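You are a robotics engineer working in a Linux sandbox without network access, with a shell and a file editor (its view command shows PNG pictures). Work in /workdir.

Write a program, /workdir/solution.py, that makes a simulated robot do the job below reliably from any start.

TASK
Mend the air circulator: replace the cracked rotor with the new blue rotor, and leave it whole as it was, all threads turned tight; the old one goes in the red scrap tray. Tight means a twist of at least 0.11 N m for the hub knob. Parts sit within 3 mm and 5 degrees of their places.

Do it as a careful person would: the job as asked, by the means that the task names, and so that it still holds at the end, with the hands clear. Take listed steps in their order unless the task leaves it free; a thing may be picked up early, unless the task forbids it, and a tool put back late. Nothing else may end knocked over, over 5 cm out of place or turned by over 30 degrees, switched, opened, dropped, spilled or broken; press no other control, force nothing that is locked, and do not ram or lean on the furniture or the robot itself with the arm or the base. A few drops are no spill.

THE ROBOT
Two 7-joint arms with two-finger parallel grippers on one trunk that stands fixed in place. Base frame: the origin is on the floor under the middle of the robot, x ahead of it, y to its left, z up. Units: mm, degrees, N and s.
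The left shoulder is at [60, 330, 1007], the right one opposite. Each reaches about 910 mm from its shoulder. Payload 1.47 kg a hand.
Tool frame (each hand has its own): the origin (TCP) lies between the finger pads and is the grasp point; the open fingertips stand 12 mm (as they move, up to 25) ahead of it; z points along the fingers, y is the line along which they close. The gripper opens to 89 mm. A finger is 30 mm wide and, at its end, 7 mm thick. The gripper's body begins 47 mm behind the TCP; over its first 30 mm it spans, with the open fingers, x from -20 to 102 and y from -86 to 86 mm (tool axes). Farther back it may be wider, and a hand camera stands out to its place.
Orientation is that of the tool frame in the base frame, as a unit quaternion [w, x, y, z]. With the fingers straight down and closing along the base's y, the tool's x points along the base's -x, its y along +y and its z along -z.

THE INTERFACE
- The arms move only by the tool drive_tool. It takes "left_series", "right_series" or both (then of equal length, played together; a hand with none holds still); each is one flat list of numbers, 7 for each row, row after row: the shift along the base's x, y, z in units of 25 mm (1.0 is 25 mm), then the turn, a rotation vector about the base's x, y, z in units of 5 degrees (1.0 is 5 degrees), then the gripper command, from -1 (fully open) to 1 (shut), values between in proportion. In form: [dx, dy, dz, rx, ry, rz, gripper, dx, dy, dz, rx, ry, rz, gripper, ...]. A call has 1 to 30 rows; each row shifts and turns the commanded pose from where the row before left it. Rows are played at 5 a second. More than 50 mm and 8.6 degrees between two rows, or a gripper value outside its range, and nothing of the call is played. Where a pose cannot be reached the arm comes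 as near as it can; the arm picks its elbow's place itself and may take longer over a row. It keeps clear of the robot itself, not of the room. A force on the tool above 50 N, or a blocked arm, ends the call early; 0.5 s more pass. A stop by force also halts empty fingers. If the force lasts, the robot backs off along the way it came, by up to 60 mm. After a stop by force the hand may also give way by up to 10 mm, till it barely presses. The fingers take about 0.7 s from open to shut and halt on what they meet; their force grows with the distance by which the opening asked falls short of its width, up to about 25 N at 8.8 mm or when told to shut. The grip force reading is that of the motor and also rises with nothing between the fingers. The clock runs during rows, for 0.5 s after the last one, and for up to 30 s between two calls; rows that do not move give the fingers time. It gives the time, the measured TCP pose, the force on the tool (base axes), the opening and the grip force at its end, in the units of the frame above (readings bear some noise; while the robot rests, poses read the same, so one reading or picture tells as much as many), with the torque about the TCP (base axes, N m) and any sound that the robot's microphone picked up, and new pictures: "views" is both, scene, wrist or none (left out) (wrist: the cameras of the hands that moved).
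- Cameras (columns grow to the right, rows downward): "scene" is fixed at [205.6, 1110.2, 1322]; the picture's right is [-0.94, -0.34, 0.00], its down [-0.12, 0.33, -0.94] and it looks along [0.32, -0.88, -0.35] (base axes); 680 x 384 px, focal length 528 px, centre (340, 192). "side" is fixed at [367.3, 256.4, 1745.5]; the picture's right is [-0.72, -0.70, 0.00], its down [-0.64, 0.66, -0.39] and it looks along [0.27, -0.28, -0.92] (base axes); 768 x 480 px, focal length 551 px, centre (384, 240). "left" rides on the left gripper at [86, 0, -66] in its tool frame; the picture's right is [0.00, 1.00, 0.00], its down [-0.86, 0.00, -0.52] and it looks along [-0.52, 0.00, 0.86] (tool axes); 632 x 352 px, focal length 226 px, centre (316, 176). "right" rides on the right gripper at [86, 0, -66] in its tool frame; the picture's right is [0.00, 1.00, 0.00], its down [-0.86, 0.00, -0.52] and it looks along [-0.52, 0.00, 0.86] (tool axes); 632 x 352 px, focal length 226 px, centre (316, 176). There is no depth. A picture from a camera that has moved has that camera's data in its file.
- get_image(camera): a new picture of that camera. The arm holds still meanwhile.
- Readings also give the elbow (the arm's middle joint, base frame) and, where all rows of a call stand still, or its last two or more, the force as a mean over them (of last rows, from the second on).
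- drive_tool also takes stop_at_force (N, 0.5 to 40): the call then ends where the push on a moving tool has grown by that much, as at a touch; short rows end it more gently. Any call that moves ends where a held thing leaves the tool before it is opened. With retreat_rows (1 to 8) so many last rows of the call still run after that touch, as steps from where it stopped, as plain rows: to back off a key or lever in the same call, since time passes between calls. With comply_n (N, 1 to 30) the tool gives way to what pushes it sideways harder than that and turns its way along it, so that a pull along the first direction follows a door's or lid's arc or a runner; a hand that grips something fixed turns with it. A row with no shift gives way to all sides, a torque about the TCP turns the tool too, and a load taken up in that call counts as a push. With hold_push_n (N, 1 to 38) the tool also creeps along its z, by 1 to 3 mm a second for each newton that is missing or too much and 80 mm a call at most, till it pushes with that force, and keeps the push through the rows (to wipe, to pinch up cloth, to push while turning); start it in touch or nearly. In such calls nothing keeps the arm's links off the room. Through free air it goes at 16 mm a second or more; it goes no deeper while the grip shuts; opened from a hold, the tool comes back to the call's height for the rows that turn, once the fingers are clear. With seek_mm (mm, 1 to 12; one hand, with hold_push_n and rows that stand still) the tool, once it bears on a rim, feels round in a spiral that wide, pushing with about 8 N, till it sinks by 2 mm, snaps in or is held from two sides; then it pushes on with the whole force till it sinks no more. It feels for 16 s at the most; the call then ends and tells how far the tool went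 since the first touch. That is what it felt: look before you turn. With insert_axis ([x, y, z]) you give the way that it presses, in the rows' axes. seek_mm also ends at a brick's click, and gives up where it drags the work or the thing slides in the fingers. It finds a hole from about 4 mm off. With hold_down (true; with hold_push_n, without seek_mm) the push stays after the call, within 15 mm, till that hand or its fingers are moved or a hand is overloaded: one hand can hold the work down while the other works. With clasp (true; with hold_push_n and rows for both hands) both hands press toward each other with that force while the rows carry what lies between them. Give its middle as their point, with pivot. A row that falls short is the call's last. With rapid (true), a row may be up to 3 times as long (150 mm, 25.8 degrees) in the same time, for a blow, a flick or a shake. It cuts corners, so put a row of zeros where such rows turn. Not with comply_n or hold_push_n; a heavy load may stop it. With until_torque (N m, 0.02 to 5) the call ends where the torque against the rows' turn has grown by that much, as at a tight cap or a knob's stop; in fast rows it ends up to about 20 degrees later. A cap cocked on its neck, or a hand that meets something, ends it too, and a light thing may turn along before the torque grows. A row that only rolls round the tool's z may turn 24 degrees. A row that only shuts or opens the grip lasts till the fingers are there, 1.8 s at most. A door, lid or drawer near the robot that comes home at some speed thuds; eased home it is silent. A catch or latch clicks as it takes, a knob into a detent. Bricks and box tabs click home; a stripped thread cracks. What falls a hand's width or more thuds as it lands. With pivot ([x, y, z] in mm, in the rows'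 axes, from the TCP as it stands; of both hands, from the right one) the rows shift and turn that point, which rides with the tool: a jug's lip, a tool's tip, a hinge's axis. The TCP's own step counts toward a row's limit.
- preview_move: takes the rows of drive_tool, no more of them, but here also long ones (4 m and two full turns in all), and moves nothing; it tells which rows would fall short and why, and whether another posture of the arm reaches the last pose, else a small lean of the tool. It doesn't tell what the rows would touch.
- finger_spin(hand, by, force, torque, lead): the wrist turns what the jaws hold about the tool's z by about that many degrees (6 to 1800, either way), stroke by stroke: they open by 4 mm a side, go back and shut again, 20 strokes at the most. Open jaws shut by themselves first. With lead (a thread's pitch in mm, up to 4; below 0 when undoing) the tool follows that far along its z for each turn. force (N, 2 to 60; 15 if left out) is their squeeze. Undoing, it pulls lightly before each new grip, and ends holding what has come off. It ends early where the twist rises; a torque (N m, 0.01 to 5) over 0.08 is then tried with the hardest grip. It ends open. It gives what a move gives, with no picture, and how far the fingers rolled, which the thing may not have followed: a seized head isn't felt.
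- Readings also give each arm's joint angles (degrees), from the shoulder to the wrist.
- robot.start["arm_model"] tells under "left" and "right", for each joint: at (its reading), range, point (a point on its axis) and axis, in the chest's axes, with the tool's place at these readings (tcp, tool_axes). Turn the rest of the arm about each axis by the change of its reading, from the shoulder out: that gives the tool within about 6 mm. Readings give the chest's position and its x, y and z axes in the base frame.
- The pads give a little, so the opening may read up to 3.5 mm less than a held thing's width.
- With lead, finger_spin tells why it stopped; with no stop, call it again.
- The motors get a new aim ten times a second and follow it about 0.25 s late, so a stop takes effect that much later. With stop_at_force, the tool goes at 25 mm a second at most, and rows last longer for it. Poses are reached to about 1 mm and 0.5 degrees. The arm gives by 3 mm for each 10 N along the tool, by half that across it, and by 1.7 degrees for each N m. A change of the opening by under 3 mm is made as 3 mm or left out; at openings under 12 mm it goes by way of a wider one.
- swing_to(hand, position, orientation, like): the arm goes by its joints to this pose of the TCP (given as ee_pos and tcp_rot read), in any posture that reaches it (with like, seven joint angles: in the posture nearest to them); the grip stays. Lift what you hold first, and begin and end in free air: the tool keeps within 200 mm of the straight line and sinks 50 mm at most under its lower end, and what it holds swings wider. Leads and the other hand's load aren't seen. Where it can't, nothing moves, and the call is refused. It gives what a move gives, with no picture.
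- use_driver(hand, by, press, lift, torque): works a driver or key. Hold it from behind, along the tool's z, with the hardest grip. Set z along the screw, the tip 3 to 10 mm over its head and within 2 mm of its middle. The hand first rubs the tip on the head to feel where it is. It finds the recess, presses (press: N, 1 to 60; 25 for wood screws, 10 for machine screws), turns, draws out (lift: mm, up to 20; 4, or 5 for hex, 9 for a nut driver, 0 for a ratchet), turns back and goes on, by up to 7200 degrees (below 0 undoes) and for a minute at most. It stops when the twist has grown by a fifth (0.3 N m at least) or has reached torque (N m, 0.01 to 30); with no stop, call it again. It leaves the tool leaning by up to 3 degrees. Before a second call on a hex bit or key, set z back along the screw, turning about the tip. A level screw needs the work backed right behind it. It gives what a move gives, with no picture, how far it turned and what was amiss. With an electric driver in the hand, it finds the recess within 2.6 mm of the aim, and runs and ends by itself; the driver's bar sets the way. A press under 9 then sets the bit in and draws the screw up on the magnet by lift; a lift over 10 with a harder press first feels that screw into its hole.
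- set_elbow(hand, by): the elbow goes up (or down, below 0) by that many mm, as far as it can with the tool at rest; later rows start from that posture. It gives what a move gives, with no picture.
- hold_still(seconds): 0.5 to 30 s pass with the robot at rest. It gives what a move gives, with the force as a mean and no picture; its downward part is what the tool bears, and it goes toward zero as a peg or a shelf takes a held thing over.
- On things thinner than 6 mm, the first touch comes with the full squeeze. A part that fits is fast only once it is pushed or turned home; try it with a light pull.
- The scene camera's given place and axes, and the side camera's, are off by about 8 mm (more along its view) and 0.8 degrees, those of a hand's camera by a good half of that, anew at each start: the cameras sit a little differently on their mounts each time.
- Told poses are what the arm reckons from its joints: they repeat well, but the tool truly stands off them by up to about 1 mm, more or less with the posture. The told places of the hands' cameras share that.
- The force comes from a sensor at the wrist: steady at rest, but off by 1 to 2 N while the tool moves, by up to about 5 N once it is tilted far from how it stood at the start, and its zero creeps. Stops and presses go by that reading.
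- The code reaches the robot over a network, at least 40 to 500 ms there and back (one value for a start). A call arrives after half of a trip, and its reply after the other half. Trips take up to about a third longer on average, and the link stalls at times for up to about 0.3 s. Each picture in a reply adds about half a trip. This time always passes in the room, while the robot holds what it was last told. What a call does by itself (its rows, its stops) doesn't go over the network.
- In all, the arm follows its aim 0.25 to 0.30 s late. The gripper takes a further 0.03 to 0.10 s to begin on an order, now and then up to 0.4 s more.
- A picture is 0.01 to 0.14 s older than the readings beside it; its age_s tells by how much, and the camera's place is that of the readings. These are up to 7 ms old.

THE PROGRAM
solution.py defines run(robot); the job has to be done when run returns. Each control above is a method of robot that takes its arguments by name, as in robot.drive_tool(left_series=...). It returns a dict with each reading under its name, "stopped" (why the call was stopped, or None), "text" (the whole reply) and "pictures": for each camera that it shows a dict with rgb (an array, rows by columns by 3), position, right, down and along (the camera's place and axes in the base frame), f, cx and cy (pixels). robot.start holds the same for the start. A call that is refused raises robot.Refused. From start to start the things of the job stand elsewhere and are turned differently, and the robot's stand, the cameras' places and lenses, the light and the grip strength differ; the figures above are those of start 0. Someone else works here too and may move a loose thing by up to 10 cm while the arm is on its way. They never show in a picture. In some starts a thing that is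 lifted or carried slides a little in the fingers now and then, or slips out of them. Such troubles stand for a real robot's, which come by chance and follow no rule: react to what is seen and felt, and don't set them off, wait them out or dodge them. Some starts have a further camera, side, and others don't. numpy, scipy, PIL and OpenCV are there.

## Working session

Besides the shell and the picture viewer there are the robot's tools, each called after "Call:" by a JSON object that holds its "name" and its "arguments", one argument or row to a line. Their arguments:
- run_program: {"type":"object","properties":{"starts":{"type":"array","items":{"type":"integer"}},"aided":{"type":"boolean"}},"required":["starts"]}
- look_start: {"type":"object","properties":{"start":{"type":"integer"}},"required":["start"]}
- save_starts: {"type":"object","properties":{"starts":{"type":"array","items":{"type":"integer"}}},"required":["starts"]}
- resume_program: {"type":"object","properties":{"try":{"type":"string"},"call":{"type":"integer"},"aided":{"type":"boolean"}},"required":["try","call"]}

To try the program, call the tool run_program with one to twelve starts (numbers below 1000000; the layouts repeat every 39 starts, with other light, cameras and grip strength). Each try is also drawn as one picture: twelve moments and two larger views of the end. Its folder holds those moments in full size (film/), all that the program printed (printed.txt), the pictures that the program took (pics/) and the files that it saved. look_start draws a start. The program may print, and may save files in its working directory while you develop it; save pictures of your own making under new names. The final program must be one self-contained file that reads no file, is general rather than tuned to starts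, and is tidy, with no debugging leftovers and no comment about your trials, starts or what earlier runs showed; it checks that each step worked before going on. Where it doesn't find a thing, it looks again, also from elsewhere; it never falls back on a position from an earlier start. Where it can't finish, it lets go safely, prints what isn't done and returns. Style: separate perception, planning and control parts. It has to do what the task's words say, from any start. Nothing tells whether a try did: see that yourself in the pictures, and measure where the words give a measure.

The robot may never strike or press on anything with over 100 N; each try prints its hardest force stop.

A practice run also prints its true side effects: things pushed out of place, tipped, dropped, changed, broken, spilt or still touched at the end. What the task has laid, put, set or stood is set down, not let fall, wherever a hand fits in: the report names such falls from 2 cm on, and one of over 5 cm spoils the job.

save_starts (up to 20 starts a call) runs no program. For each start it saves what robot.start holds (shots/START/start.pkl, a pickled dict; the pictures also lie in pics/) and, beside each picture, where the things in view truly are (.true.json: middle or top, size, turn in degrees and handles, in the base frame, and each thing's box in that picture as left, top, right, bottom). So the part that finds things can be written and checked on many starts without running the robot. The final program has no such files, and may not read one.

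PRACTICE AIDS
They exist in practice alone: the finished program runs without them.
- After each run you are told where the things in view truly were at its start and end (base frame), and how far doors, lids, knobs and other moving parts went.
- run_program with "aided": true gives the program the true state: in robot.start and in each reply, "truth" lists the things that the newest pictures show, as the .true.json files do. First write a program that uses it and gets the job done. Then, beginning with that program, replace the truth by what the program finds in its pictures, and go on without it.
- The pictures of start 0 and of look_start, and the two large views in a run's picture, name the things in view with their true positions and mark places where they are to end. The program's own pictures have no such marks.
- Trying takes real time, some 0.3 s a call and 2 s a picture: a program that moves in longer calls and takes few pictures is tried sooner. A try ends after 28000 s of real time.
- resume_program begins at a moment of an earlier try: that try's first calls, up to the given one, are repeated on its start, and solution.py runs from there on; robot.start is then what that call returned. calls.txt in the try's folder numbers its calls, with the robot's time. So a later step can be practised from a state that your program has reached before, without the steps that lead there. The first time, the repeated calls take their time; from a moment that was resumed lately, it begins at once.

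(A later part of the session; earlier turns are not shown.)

View /workdir/dev/a.png

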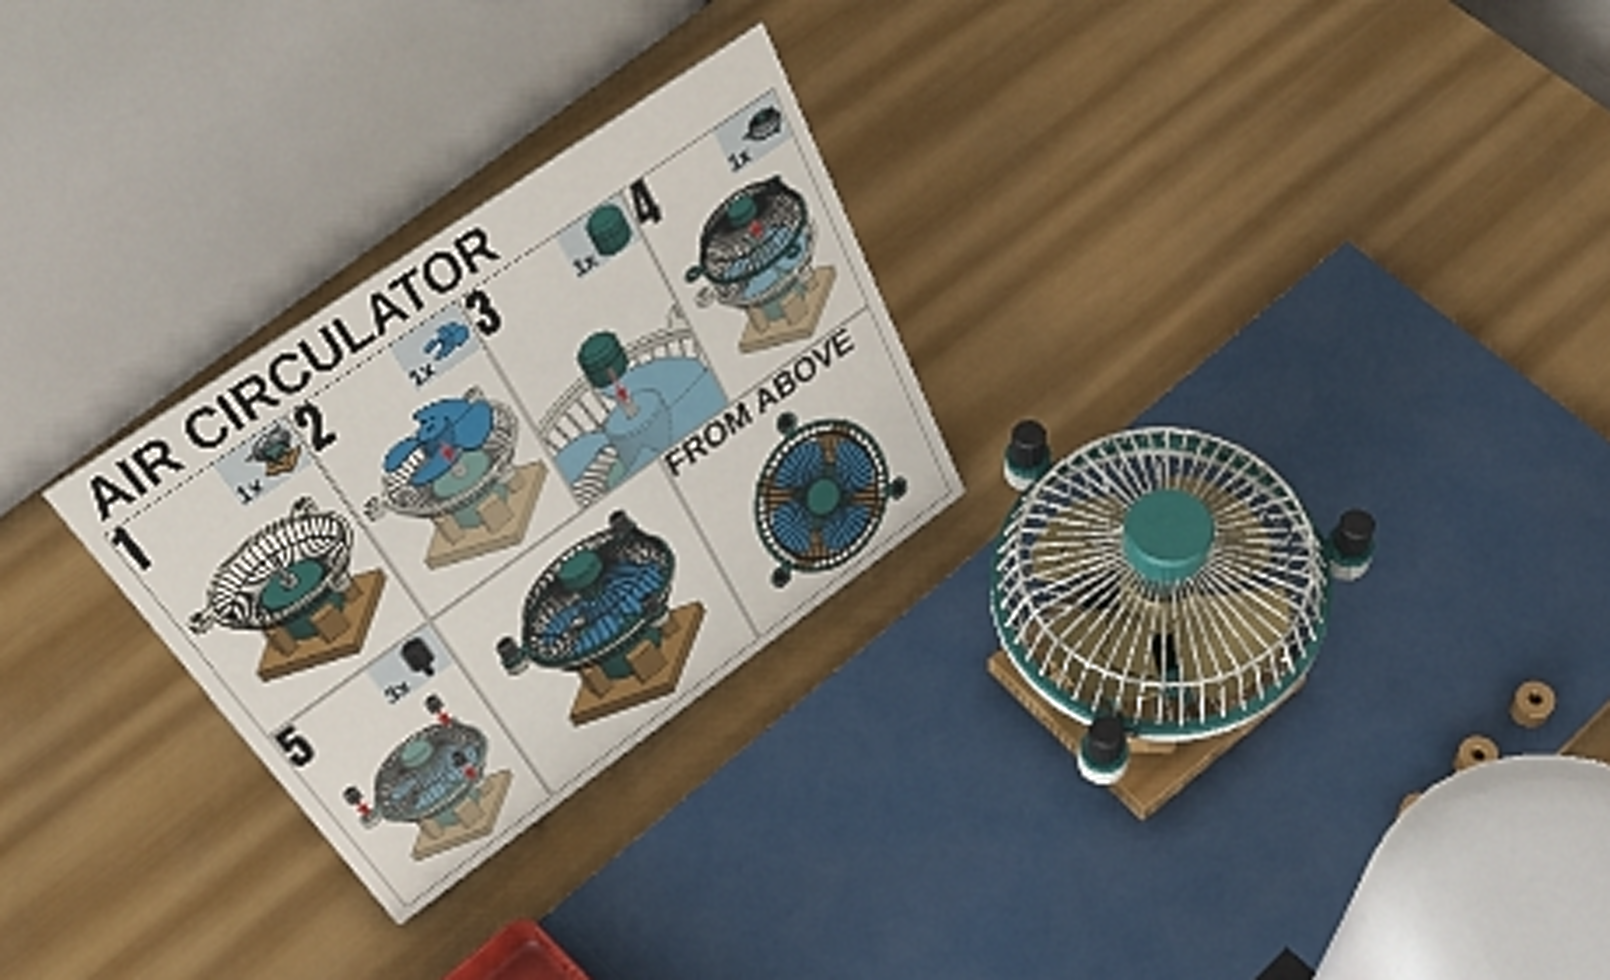

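View /workdir/dev/m1.png

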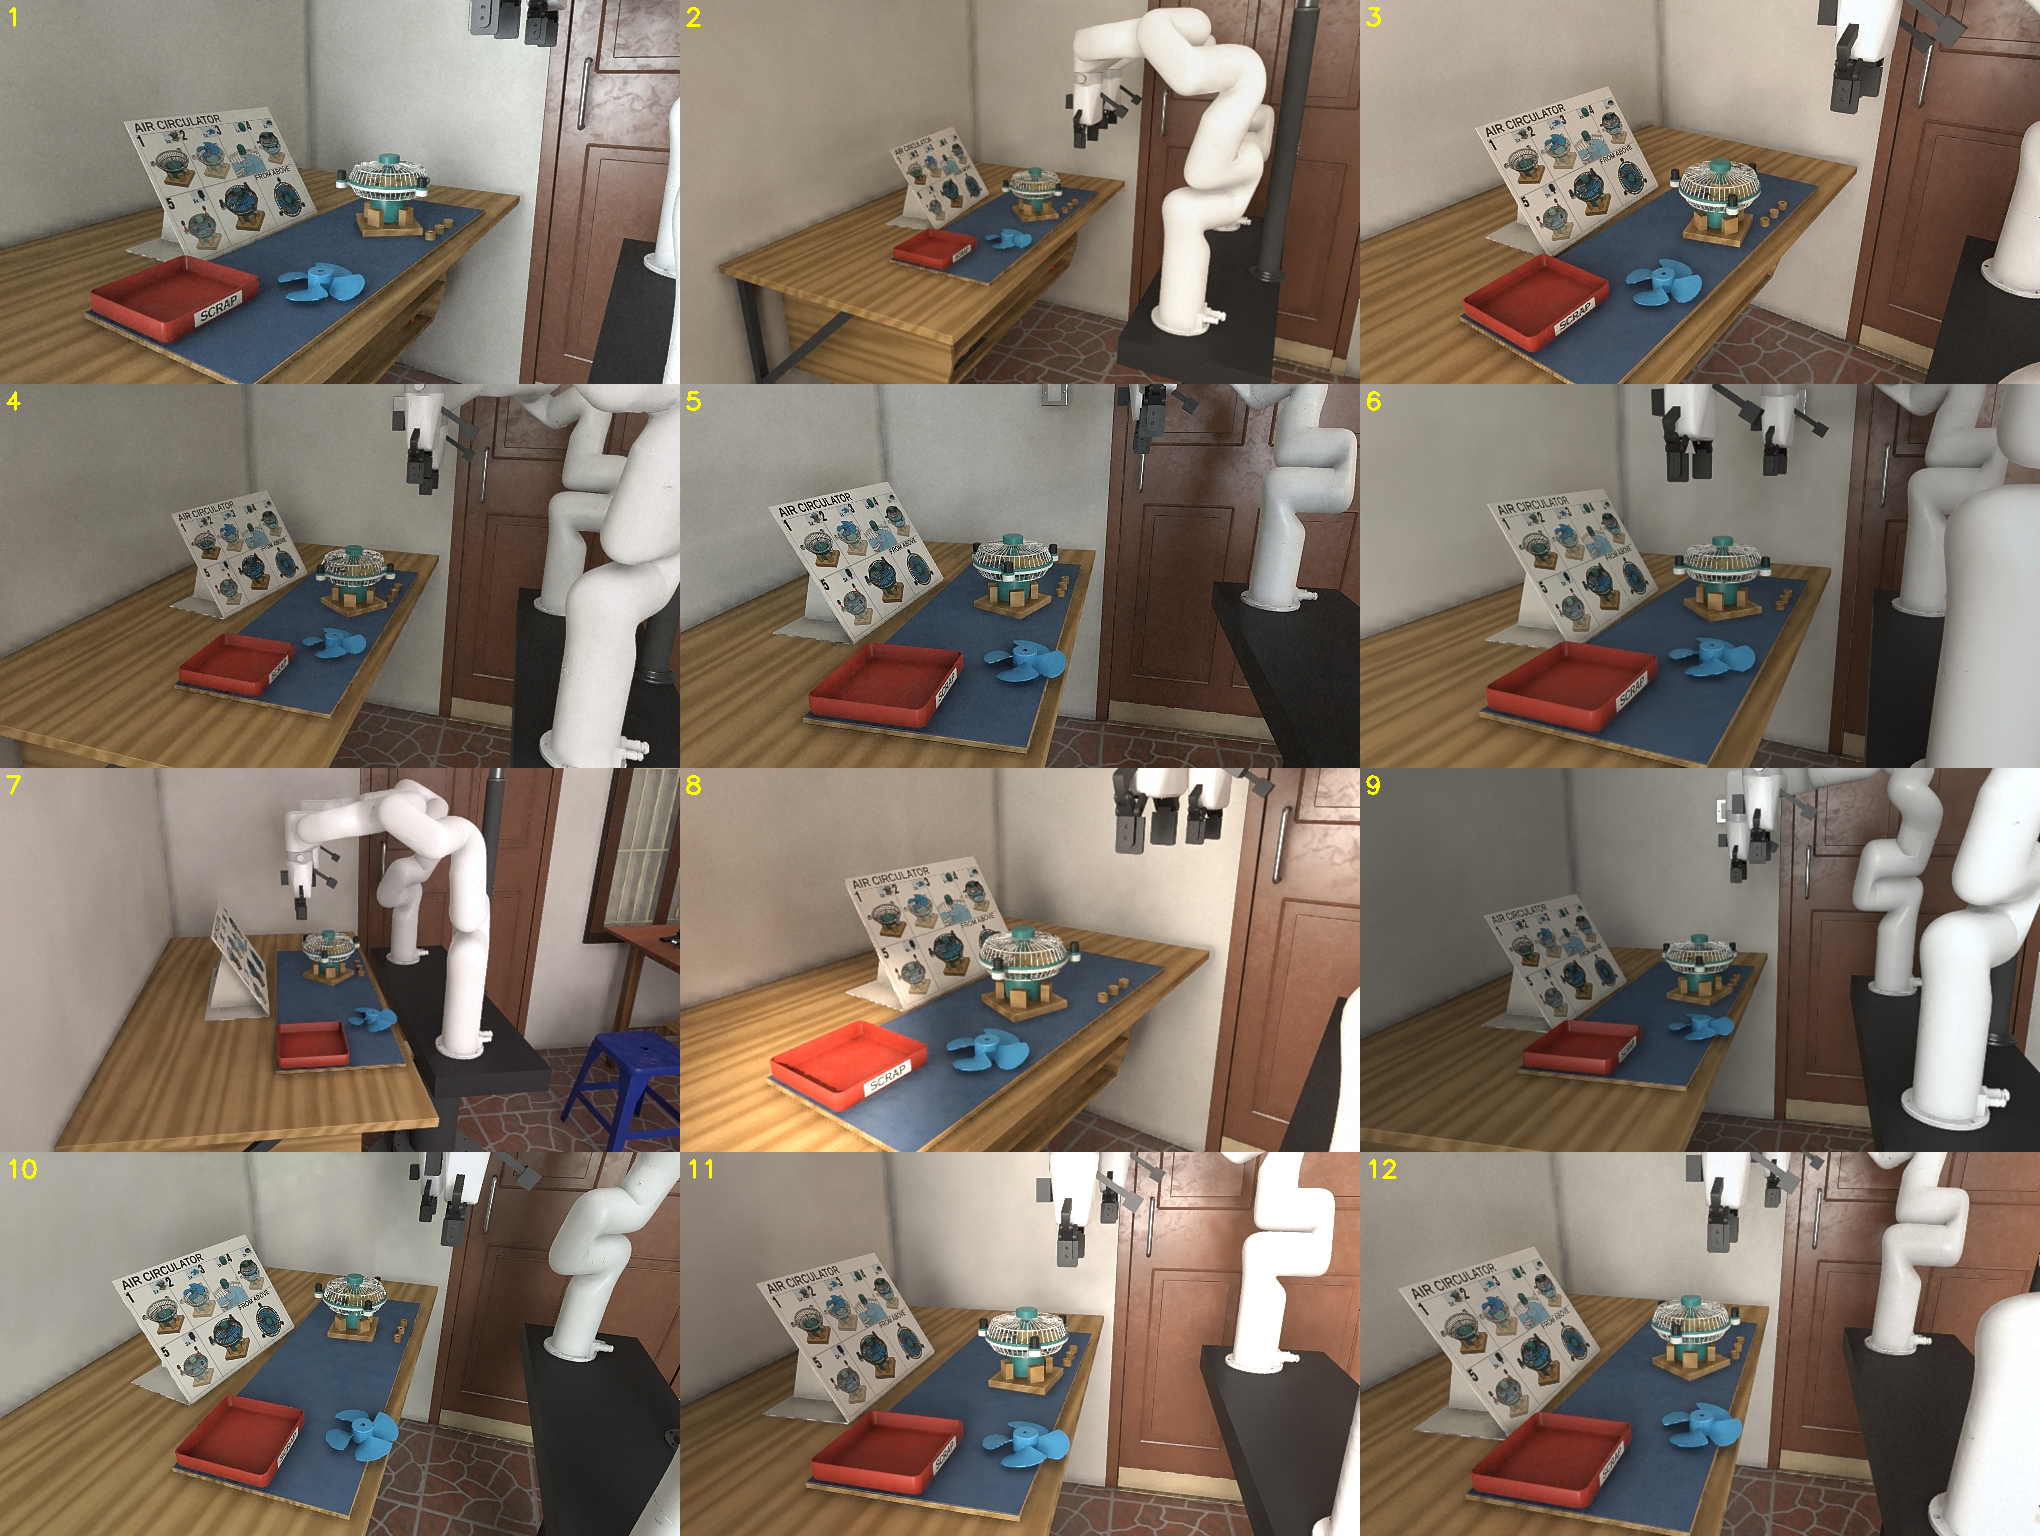

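View /workdir/dev/m2.png

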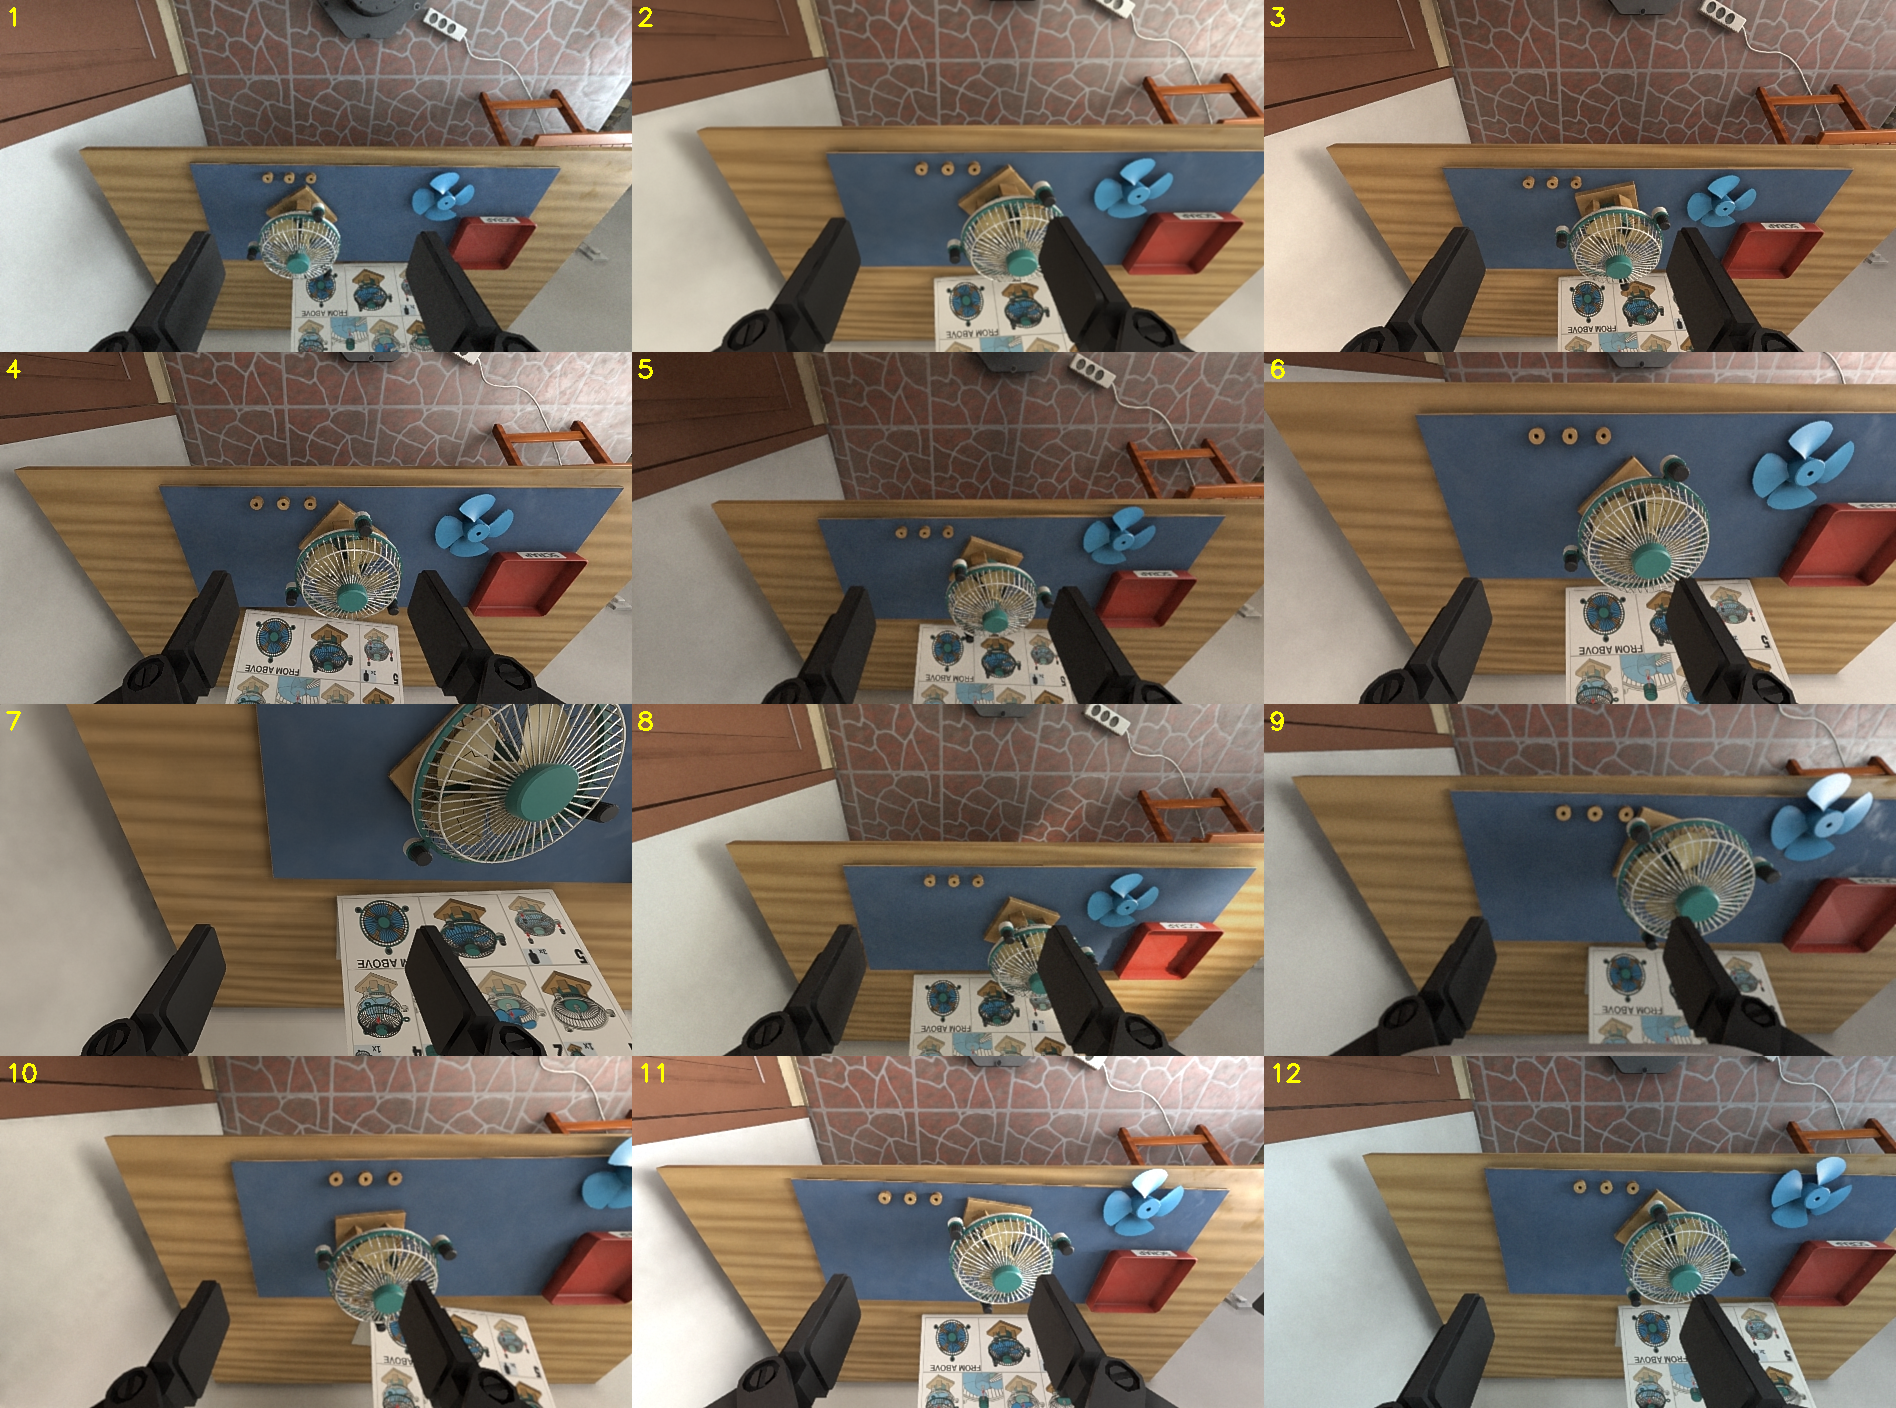

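```bash
cd /workdir; cat > dev/lib0.py <<'E'
import numpy as np, pickle, os
from scipy.spatial.transform import Rotation as Rot
def q2R(q): return Rot.from_quat([q[1],q[2],q[3],q[0]]).as_matrix()
def R2q(R):
    x,y,z,w=Rot.from_matrix(R).as_quat(); return [float(w),float(x),float(y),float(z)]
DOWN=np.diag([-1.,1,-1])
def ori(yaw=0,pitch=0,roll=0):
    """pitch>0: fingers point away (+x at yaw 0)"""
    return Rot.from_euler('z',yaw,degrees=True).as_matrix()@Rot.from_euler('y',-pitch,degrees=True).as_matrix()@DOWN@Rot.from_euler('z',roll,degrees=True).as_matrix()
class Bot:
    def __init__(s,robot):
        s.r=robot; s.last=robot.start; s.g={h:(1-2*s.last[h+'_width']/89 if s.last[h+'_finger_force']<3 else 1) for h in('left','right')}; s.log=[]
        for h in s.g: s.g[h]=float(np.clip(s.g[h],-1,1))
    def pos(s,h): return np.array(s.last[h+'_ee_pos'],float)
    def rot(s,h): return q2R(s.last[h+'_tcp_rot'])
    def say(s,tag,h):
        l=s.last
        print(tag,'t',l['time'],'p',l[h+'_ee_pos'],'q',l[h+'_tcp_rot'],'F',l[h+'_contact_force'],'M',l[h+'_moment'],'w',l[h+'_width'],'ff',l[h+'_finger_force'],'j',l[h+'_joint angles'],'stop',l['stopped'])
        extra=[x for x in l['text'].split('\n') if not x.startswith(('left_','right_','time','chest'))]
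        if extra: print('    TEXT',extra)
    def move(s,h,p=None,R=None,w=None,step=30,astep=8,hold=0,tag='move',d=None,**kw):
        p0,R0=s.pos(h),s.rot(h)
        if d is not None: p=p0+np.array(d,float)
        p=p0 if p is None else np.array(p,float); R=R0 if R is None else R
        if w is not None: s.g[h]=float(np.clip(1-2*w/89,-1,1))
        dp=p-p0; rv=np.degrees(Rot.from_matrix(R@R0.T).as_rotvec())
        n=max(1,int(np.ceil(max(np.linalg.norm(dp)/step,np.linalg.norm(rv)/astep))))
        rows=[list(dp/n/25)+list(rv/n/5)+[s.g[h]]]*n+[[0]*6+[s.g[h]]]*hold
        for i in range(0,len(rows),30):
            s.last=s.r.drive_tool(**{h+'_series':[float(x) for r in rows[i:i+30] for x in r]},**kw)
            if s.last['stopped']: break
        s.say(tag,h); return s.last
    def grip(s,h,w,hold=2,**kw):
        s.g[h]=float(np.clip(1-2*w/89,-1,1))
        s.last=s.r.drive_tool(**{h+'_series':([0.]*6+[s.g[h]])*(1+hold)},**kw); s.say('grip',h)
    def snap(s,cam,name=None):
        r=s.r.get_image(camera=cam); s.last=r if 'left_ee_pos' in r else s.last
        d=dict(r['pictures'][cam]); d['name']=name
        d['state']={k:v for k,v in s.last.items() if k not in('pictures','arm_model')}
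        s.log.append(d); pickle.dump(s.log,open('snaps.pkl','wb'))
        return d
def truth(robot,name):
    return [t for t in (robot.start['truth']['things'] if isinstance(robot.start['truth'],dict) else robot.start['truth']) if t['name']==name]
E
cat > dev/exp1.py <<'E'
def run(robot):
    print(os.getcwd(), os.path.exists('/workdir/dev/lib0.py'))
    print(robot.start['truth'])
    b=Bot(robot)
    h='left'
    b.move(h,[400,250,1050])
    c=np.array([508,117,0])
    b.move(h,c+[40,0,850]); b.snap(h,'rot1')
    b.move(h,c+[0,0,800]); b.snap(h,'rot2')
    b.move(h,c+[30,0,815],ori(0,-30)); b.snap(h,'rot3')
    b.move(h,c+[-30,0,830],ori(0,25)); b.snap(h,'rot4')
    b.move(h,[400,250,1050],ori())
    h='right'
    c=np.array([671,-178,0])
    b.move(h,c+[-60,0,1000]); b.snap(h,'fan1')
    b.move(h,c+[0,0,940]); b.snap(h,'fan2')
    b.move(h,[613,-265,930]); b.snap(h,'peg1')
    b.move(h,[600,-275,900],ori(45,30)); b.snap(h,'peg2')
    b.move(h,[500,-280,950],ori(0,0)); b.snap(h,'hold1')
    b.move(h,[490,-280,820],ori(0,0)); b.snap(h,'hold2')
    b.move(h,[500,-280,950],ori(0,0))
    print(b.last['text'])
    print(b.last.get('truth'))
E
cat dev/lib0.py dev/exp1.py > solution.py
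```

```text
(no output)
```

Call:
{"name": "run_program", "arguments": {
  "starts": [0],
  "aided": true
}}

```text
start 0: the program ran to its end; ended at 31 s after 23 calls; force stops 0; side effects: none; picture: runs/003_start0/film.png
truly, at the start (base frame, mm): circulator motor middle [685.0, -179.0, 807.0], turned -93.0 degrees; new blue rotor middle [508.0, 117.0, 757.0], turned 53.0 degrees; wire guard middle [685.0, -179.0, 878.0], turned -93.0 degrees; hub knob middle [671.0, -178.0, 873.0], turned -93.0 degrees; guard peg middle [774.0, -184.0, 858.0], turned -93.0 degrees; guard peg middle [624.0, -85.0, 858.0], turned -93.0 degrees; guard peg middle [613.0, -265.0, 858.0], turned -93.0 degrees; cracked rotor middle [671.0, -178.0, 847.0], turned -93.0 degrees; scrap top [715.0, 263.0, 746.0], turned -91.0 degrees
truly, at the end (base frame, mm): circulator motor middle [685.0, -179.0, 807.0], turned -93.0 degrees; new blue rotor middle [508.0, 117.0, 757.0], turned 53.0 degrees; wire guard middle [685.0, -179.0, 878.0], turned -93.0 degrees; hub knob middle [671.0, -178.0, 873.0], turned -93.0 degrees; guard peg middle [774.0, -184.0, 858.0], turned -93.0 degrees; guard peg middle [624.0, -85.0, 858.0], turned -93.0 degrees; guard peg middle [613.0, -265.0, 858.0], turned -93.0 degrees; cracked rotor middle [671.0, -178.0, 847.0], turned -93.0 degrees; scrap top [715.0, 263.0, 746.0], turned -91.0 degrees; blue job board middle [638.0, -70.0, 743.0], turned -91.0 degrees; red scrap tray middle [715.0, 263.0, 758.0], turned -91.0 degrees
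001, 0.004, 1.0, 0.0] F [0.2, 0.2, 0.1] M [-0.02, 0.03, 0.0] w 88.8 ff 0.1 j [111.5, -74.2, -68.8, 117.7, -65.7, 100.5, -125.2] stop None
    TEXT ["right joints allow a turn about the tool's z of: [340.0, -50.0]"]
time: 31.0
left_ee_pos: [399.4, 250.3, 1049.3]
left_tcp_rot: [-0.002, -0.001, 1.0, 0.0]
left_contact_force: [-0.4, 0.4, -0.1]
left_moment: [-0.07, -0.03, 0.0]
left_width: 88.8
left_finger_force: 0.0
left_joint angles: [50.9, -29.9, -29.6, 127.2, -14.4, 79.9, -152.6]
left_elbow: [13.1, 429.2, 1283.8]
right_ee_pos: [500.7, -279.5, 951.5]
right_tcp_rot: [-0.001, 0.004, 1.0, 0.0]
right_contact_force: [0.2, 0.2, 0.1]
right_moment: [-0.02, 0.03, 0.0]
right_width: 88.8
right_finger_force: 0.1
right_joint angles: [111.5, -74.2, -68.8, 117.7, -65.7, 100.5, -125.2]
right_elbow: [206.9, -569.8, 1105.1]
right joints allow a turn about the tool's z of: [340.0, -50.0]
chest position: [-0.1, 0.1, 1007.1]
chest axes: [[1.0, 0.0, 0.0], [0.0, 1.0, 0.0], [0.0, 0.0, 1.0]]
[{'name': 'circulator motor', 'centre': [685.0, -179.0, 807.0], 'size': [205.0, 205.0, 131.0], 'yaw': -93.0, 'tilt': 0, 'foot_top_z': [742.0, 873.0]}, {'name': 'new blue rotor', 'centre': [508.0, 117.0, 757.0], 'size': [142.0, 142.0, 30.0], 'yaw': 53.0, 'tilt': 0, 'foot_top_z': [742.0, 772.0]}, {'name': 'wire guard', 'centre': [685.0, -179.0, 878.0], 'size': [205.0, 205.0, 57.0], 'yaw': -93.0, 'tilt': 0, 'foot_top_z': [850.0, 907.0]}, {'name': 'hub knob', 'centre': [671.0, -178.0, 873.0], 'size': [28.0, 28.0, 22.0], 'yaw': -93.0, 'tilt': 0, 'foot_top_z': [862.0, 884.0]}, {'name': 'guard peg', 'centre': [774.0, -184.0, 858.0], 'size': [19.0, 19.0, 34.0], 'yaw': -93.0, 'tilt': 0, 'foot_top_z': [841.0, 875.0]}, {'name': 'guard peg', 'centre': [624.0, -85.0, 858.0], 'size': [19.0, 19.0, 34.0], 'yaw': -93.0, 'tilt':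 0, 'foot_top_z': [841.0, 875.0]}, {'name': 'guard peg', 'centre': [613.0, -265.0, 858.0], 'size': [19.0, 19.0, 34.0], 'yaw': -93.0, 'tilt': 0, 'foot_top_z': [841.0, 875.0]}, {'name': 'cracked rotor', 'centre': [671.0, -178.0, 847.0], 'size': [142.0, 142.0, 30.0], 'yaw': -93.0, 'tilt': 0, 'foot_top_z': [832.0, 862.0]}, {'name': 'scrap', 'top': [715.0, 263.0, 746.0], 'size': [174.0, 174.0], 'yaw': -91.0}, {'name': 'blue job board', 'centre': [638.0, -70.0, 743.0], 'size': [860.0, 330.0, 27.0], 'yaw': -91.0, 'tilt': 0, 'foot_top_z': [730.0, 757.0]}, {'name': 'red scrap tray', 'centre': [715.0, 263.0, 758.0], 'size': [180.0, 180.0, 32.0], 'yaw': -91.0, 'tilt': 0, 'foot_top_z': [742.0, 774.0]}]
```

```bash
cd /workdir; ls -R runs/003_start0 | head -50; cut -c1-260 runs/003_start0/printed.txt | head -32 | grep -v circulator; cat runs/003_start0/calls.txt | head -8
cat > dev/snapm.py <<'E'
import pickle,cv2,numpy as np,sys,glob
# snapm.py rundir out cols scale [names...]
L=pickle.load(open(glob.glob(sys.argv[1]+'/**/snaps.pkl',recursive=True)[0],'rb'))
n=int(sys.argv[3]); sc=float(sys.argv[4]); names=sys.argv[5:]
ims=[]
for i,d in enumerate(L):
    if names and d['name'] not in names and str(i) not in names: continue
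    im=cv2.resize(d['rgb'][:,:,::-1],(int(632*sc),int(352*sc)),interpolation=cv2.INTER_CUBIC)
    cv2.putText(im,f"{i} {d['name']}",(5,22),0,0.7,(0,255,255),2); ims.append(im)
while len(ims)%n: ims.append(ims[0]*0)
cv2.imwrite(sys.argv[2],np.vstack([np.hstack(ims[i:i+n]) for i in range(0,len(ims),n)]))
E
python3 dev/snapm.py runs/003_start0 dev/a.png 2 1.5 0 1 2 3;python3 dev/snapm.py runs/003_start0 dev/b.png 2 1.5 4 5 6 7 8 9
```

```text
runs/003_start0:
calls.txt
film
film.png
pics
printed.txt
snaps.pkl
solution.py

runs/003_start0/film:
00_0s.png
01_5s.png
02_5s.png
03_11s.png
04_11s.png
05_17s.png
06_17s.png
07_24s.png
08_24s.png
09_29s.png
10_29s.png
11_31s.png

runs/003_start0/pics:
000_left.json
000_left.png
000_right.json
000_right.png
000_scene.json
000_scene.png
000_side.json
000_side.png
003_left.json
003_left.png
006_left.json
006_left.png
008_left.json
008_left.png
011_left.json
011_left.png
015_right.json
015_right.png
017_right.json
017_right.png
019_right.json
019_right.png
022_right.json
022_right.png
024_right.json
024_right.png
/workdir/runs/003_start0 True
move t 1.9 p [399.8, 250.0, 1049.4] q [-0.001, 0.0, 1.0, -0.001] F [-0.1, 0.2, -0.1] M [-0.03, 0.01, 0.01] w 88.8 ff 0.1 j [30.4, -26.2, -13.9, 127.6, -6.1, 78.0, -160.8] stop None
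    TEXT ["left joints allow a turn about the tool's z of: [80.0, -360.0]"]
move t 4.9 p [548.7, 116.5, 850.6] q [-0.001, -0.001, 1.0, 0.001] F [-0.2, 0.2, 0.4] M [-0.04, -0.04, 0.0] w 88.8 ff 0.0 j [33.2, 20.2, -10.4, 111.3, 4.7, 49.1, -159.6] stop None
    TEXT ["left joints allow a turn about the tool's z of: [20.0, -360.0]"]
move t 6.6 p [507.5, 117.8, 800.4] q [0.0, 0.0, 1.0, 0.0] F [-0.2, 0.5, 0.1] M [-0.07, -0.01, 0.0] w 88.8 ff 0.0 j [34.2, 19.3, -9.0, 122.4, 4.7, 38.7, -158.0] stop None
    TEXT ["left joints allow a turn about the tool's z of: [20.0, -360.0]"]
move t 8.5 p [538.0, 117.4, 814.1] q [-0.258, 0.0, 0.966, 0.001] F [-0.5, -0.1, -0.8] M [0.03, 0.01, -0.02] w 88.8 ff 0.0 j [24.4, 43.8, -6.8, 78.7, 13.7, 86.7, -166.1] stop None
    TEXT ["left joints allow a turn about the tool's z of: [10.0, -360.0]"]
move t 11.0 p [478.0, 116.1, 831.4] q [0.217, 0.0, 0.976, -0.001] F [0.3, 1.0, 0.3] M [-0.13, 0.08, -0.06] w 88.8 ff 0.1 j [48.2, 5.1, -22.2, 143.6, -44.7, 12.6, -111.4] stop None
    TEXT ["left joints allow a turn about the tool's z of: [60.0, -360.0]"]
move t 13.8 p [399.0, 250.5, 1049.1] q [-0.002, -0.001, 1.0, -0.002] F [-0.1, 0.3, -0.3] M [-0.03, 0.0, -0.01] w 88.8 ff 0.1 j [50.9, -30.2, -29.6, 127.4, -14.4, 79.8, -152.6] stop None
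    TEXT ["left joints allow a turn about the tool's z of: [80.0, -360.0]"]
move t 16.8 p [610.3, -178.0, 1001.1] q [-0.001, -0.001, 1.0, 0.0] F [-0.1, -0.1, -0.1] M [0.02, -0.01, 0.0] w 88.8 ff 0.2 j [147.3, -34.2, -113.8, 85.5, -31.3, 80.8, -145.3] stop None
    TEXT ["right joints allow a turn about the tool's z of: [330.0, -40.0]"]
move t 18.5 p [671.0, -177.8, 939.6] q [-0.002, -0.002, 1.0, 0.001] F [0.2, 0.3, 0.2] M [-0.03, 0.04, 0.01] w 88.8 ff 0.0 j [158.6, -46.7, -122.5, 73.2, -38.5, 79.9, -146.5] stop None
    TEXT ["right joints allow a turn about the tool's z of: [330.0, -30.0]"]
move t 20.4 p [612.8, -264.8, 930.0] q [0.001, -0.002, 1.0, 0.001] F [-0.1, 0.0, 0.1] M [0.01, -0.01, 0.0] w 88.8 ff 0.0 j [134.5, -34.6, -114.6, 98.1, -33.5, 69.4, -151.7] stop None
    TEXT ["right joints allow a turn about the tool's z of: [340.0, -30.0]"]
move t 23.7 p [601.3, -275.8, 900.7] q [0.229, -0.352, 0.903, 0.093] F [0.1, 0.1, 0.1] M [-0.02, 0.02, 0.03] w 88.8 ff 0.2 j [106.0, -95.1, -76.4, 121.7, -89.2, 75.6, -175.2] stop None
    TEXT ["right joints allow a turn about the tool's z of: [350.0, 0.0]"]
move t 26.9 p [499.4, -280.3, 950.4] q [0.001, -0.001, 1.0, 0.0] F [0.2, -0.1, 0.0] M [0.02, 0.03, 0.01] w 88.8 ff 0.1 j [111.1, -74.4, -68.7, 118.3, -65.9, 100.3, -125.6] stop None
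    TEXT ["right joints allow a turn about the tool's z of: [340.0, -50.0]"]
move t 29.0 p [489.6, -279.6, 819.1] q [0.0, -0.002, 1.0, 0.0] F [0.3, 0.0, 0.1] M [0.0, 0.05, 0.0] w 88.8 ff 0.0 j [107.8, -82.3, -83.6, 128.9, -80.0, 90.1, -123.0] stop None
    TEXT ["right joints allow a turn about the tool's z of: [340.0, -50.0]"]
move t 31.0 p [500.7, -279.5, 951.5] q [-0.001, 0.004, 1.0, 0.0] F [0.2, 0.2, 0.1] M [-0.02, 0.03, 0.0] w 88.8 ff 0.1 j [111.5, -74.2, -68.8, 117.7, -65.7, 100.5, -125.2] stop None
    TEXT ["right joints allow a turn about the tool's z of: [340.0, -50.0]"]
time: 31.0
left_ee_pos: [399.4, 250.3, 1049.3]
left_tcp_rot: [-0.002, -0.001, 1.0, 0.0]
left_contact_force: [-0.4, 0.4, -0.1]
1 1.9 s drive_tool
2 4.9 s drive_tool
3 5.1 s get_image
4 6.6 s drive_tool
5 6.8 s get_image
6 8.5 s drive_tool
7 8.8 s get_image
8 11.0 s drive_tool
```

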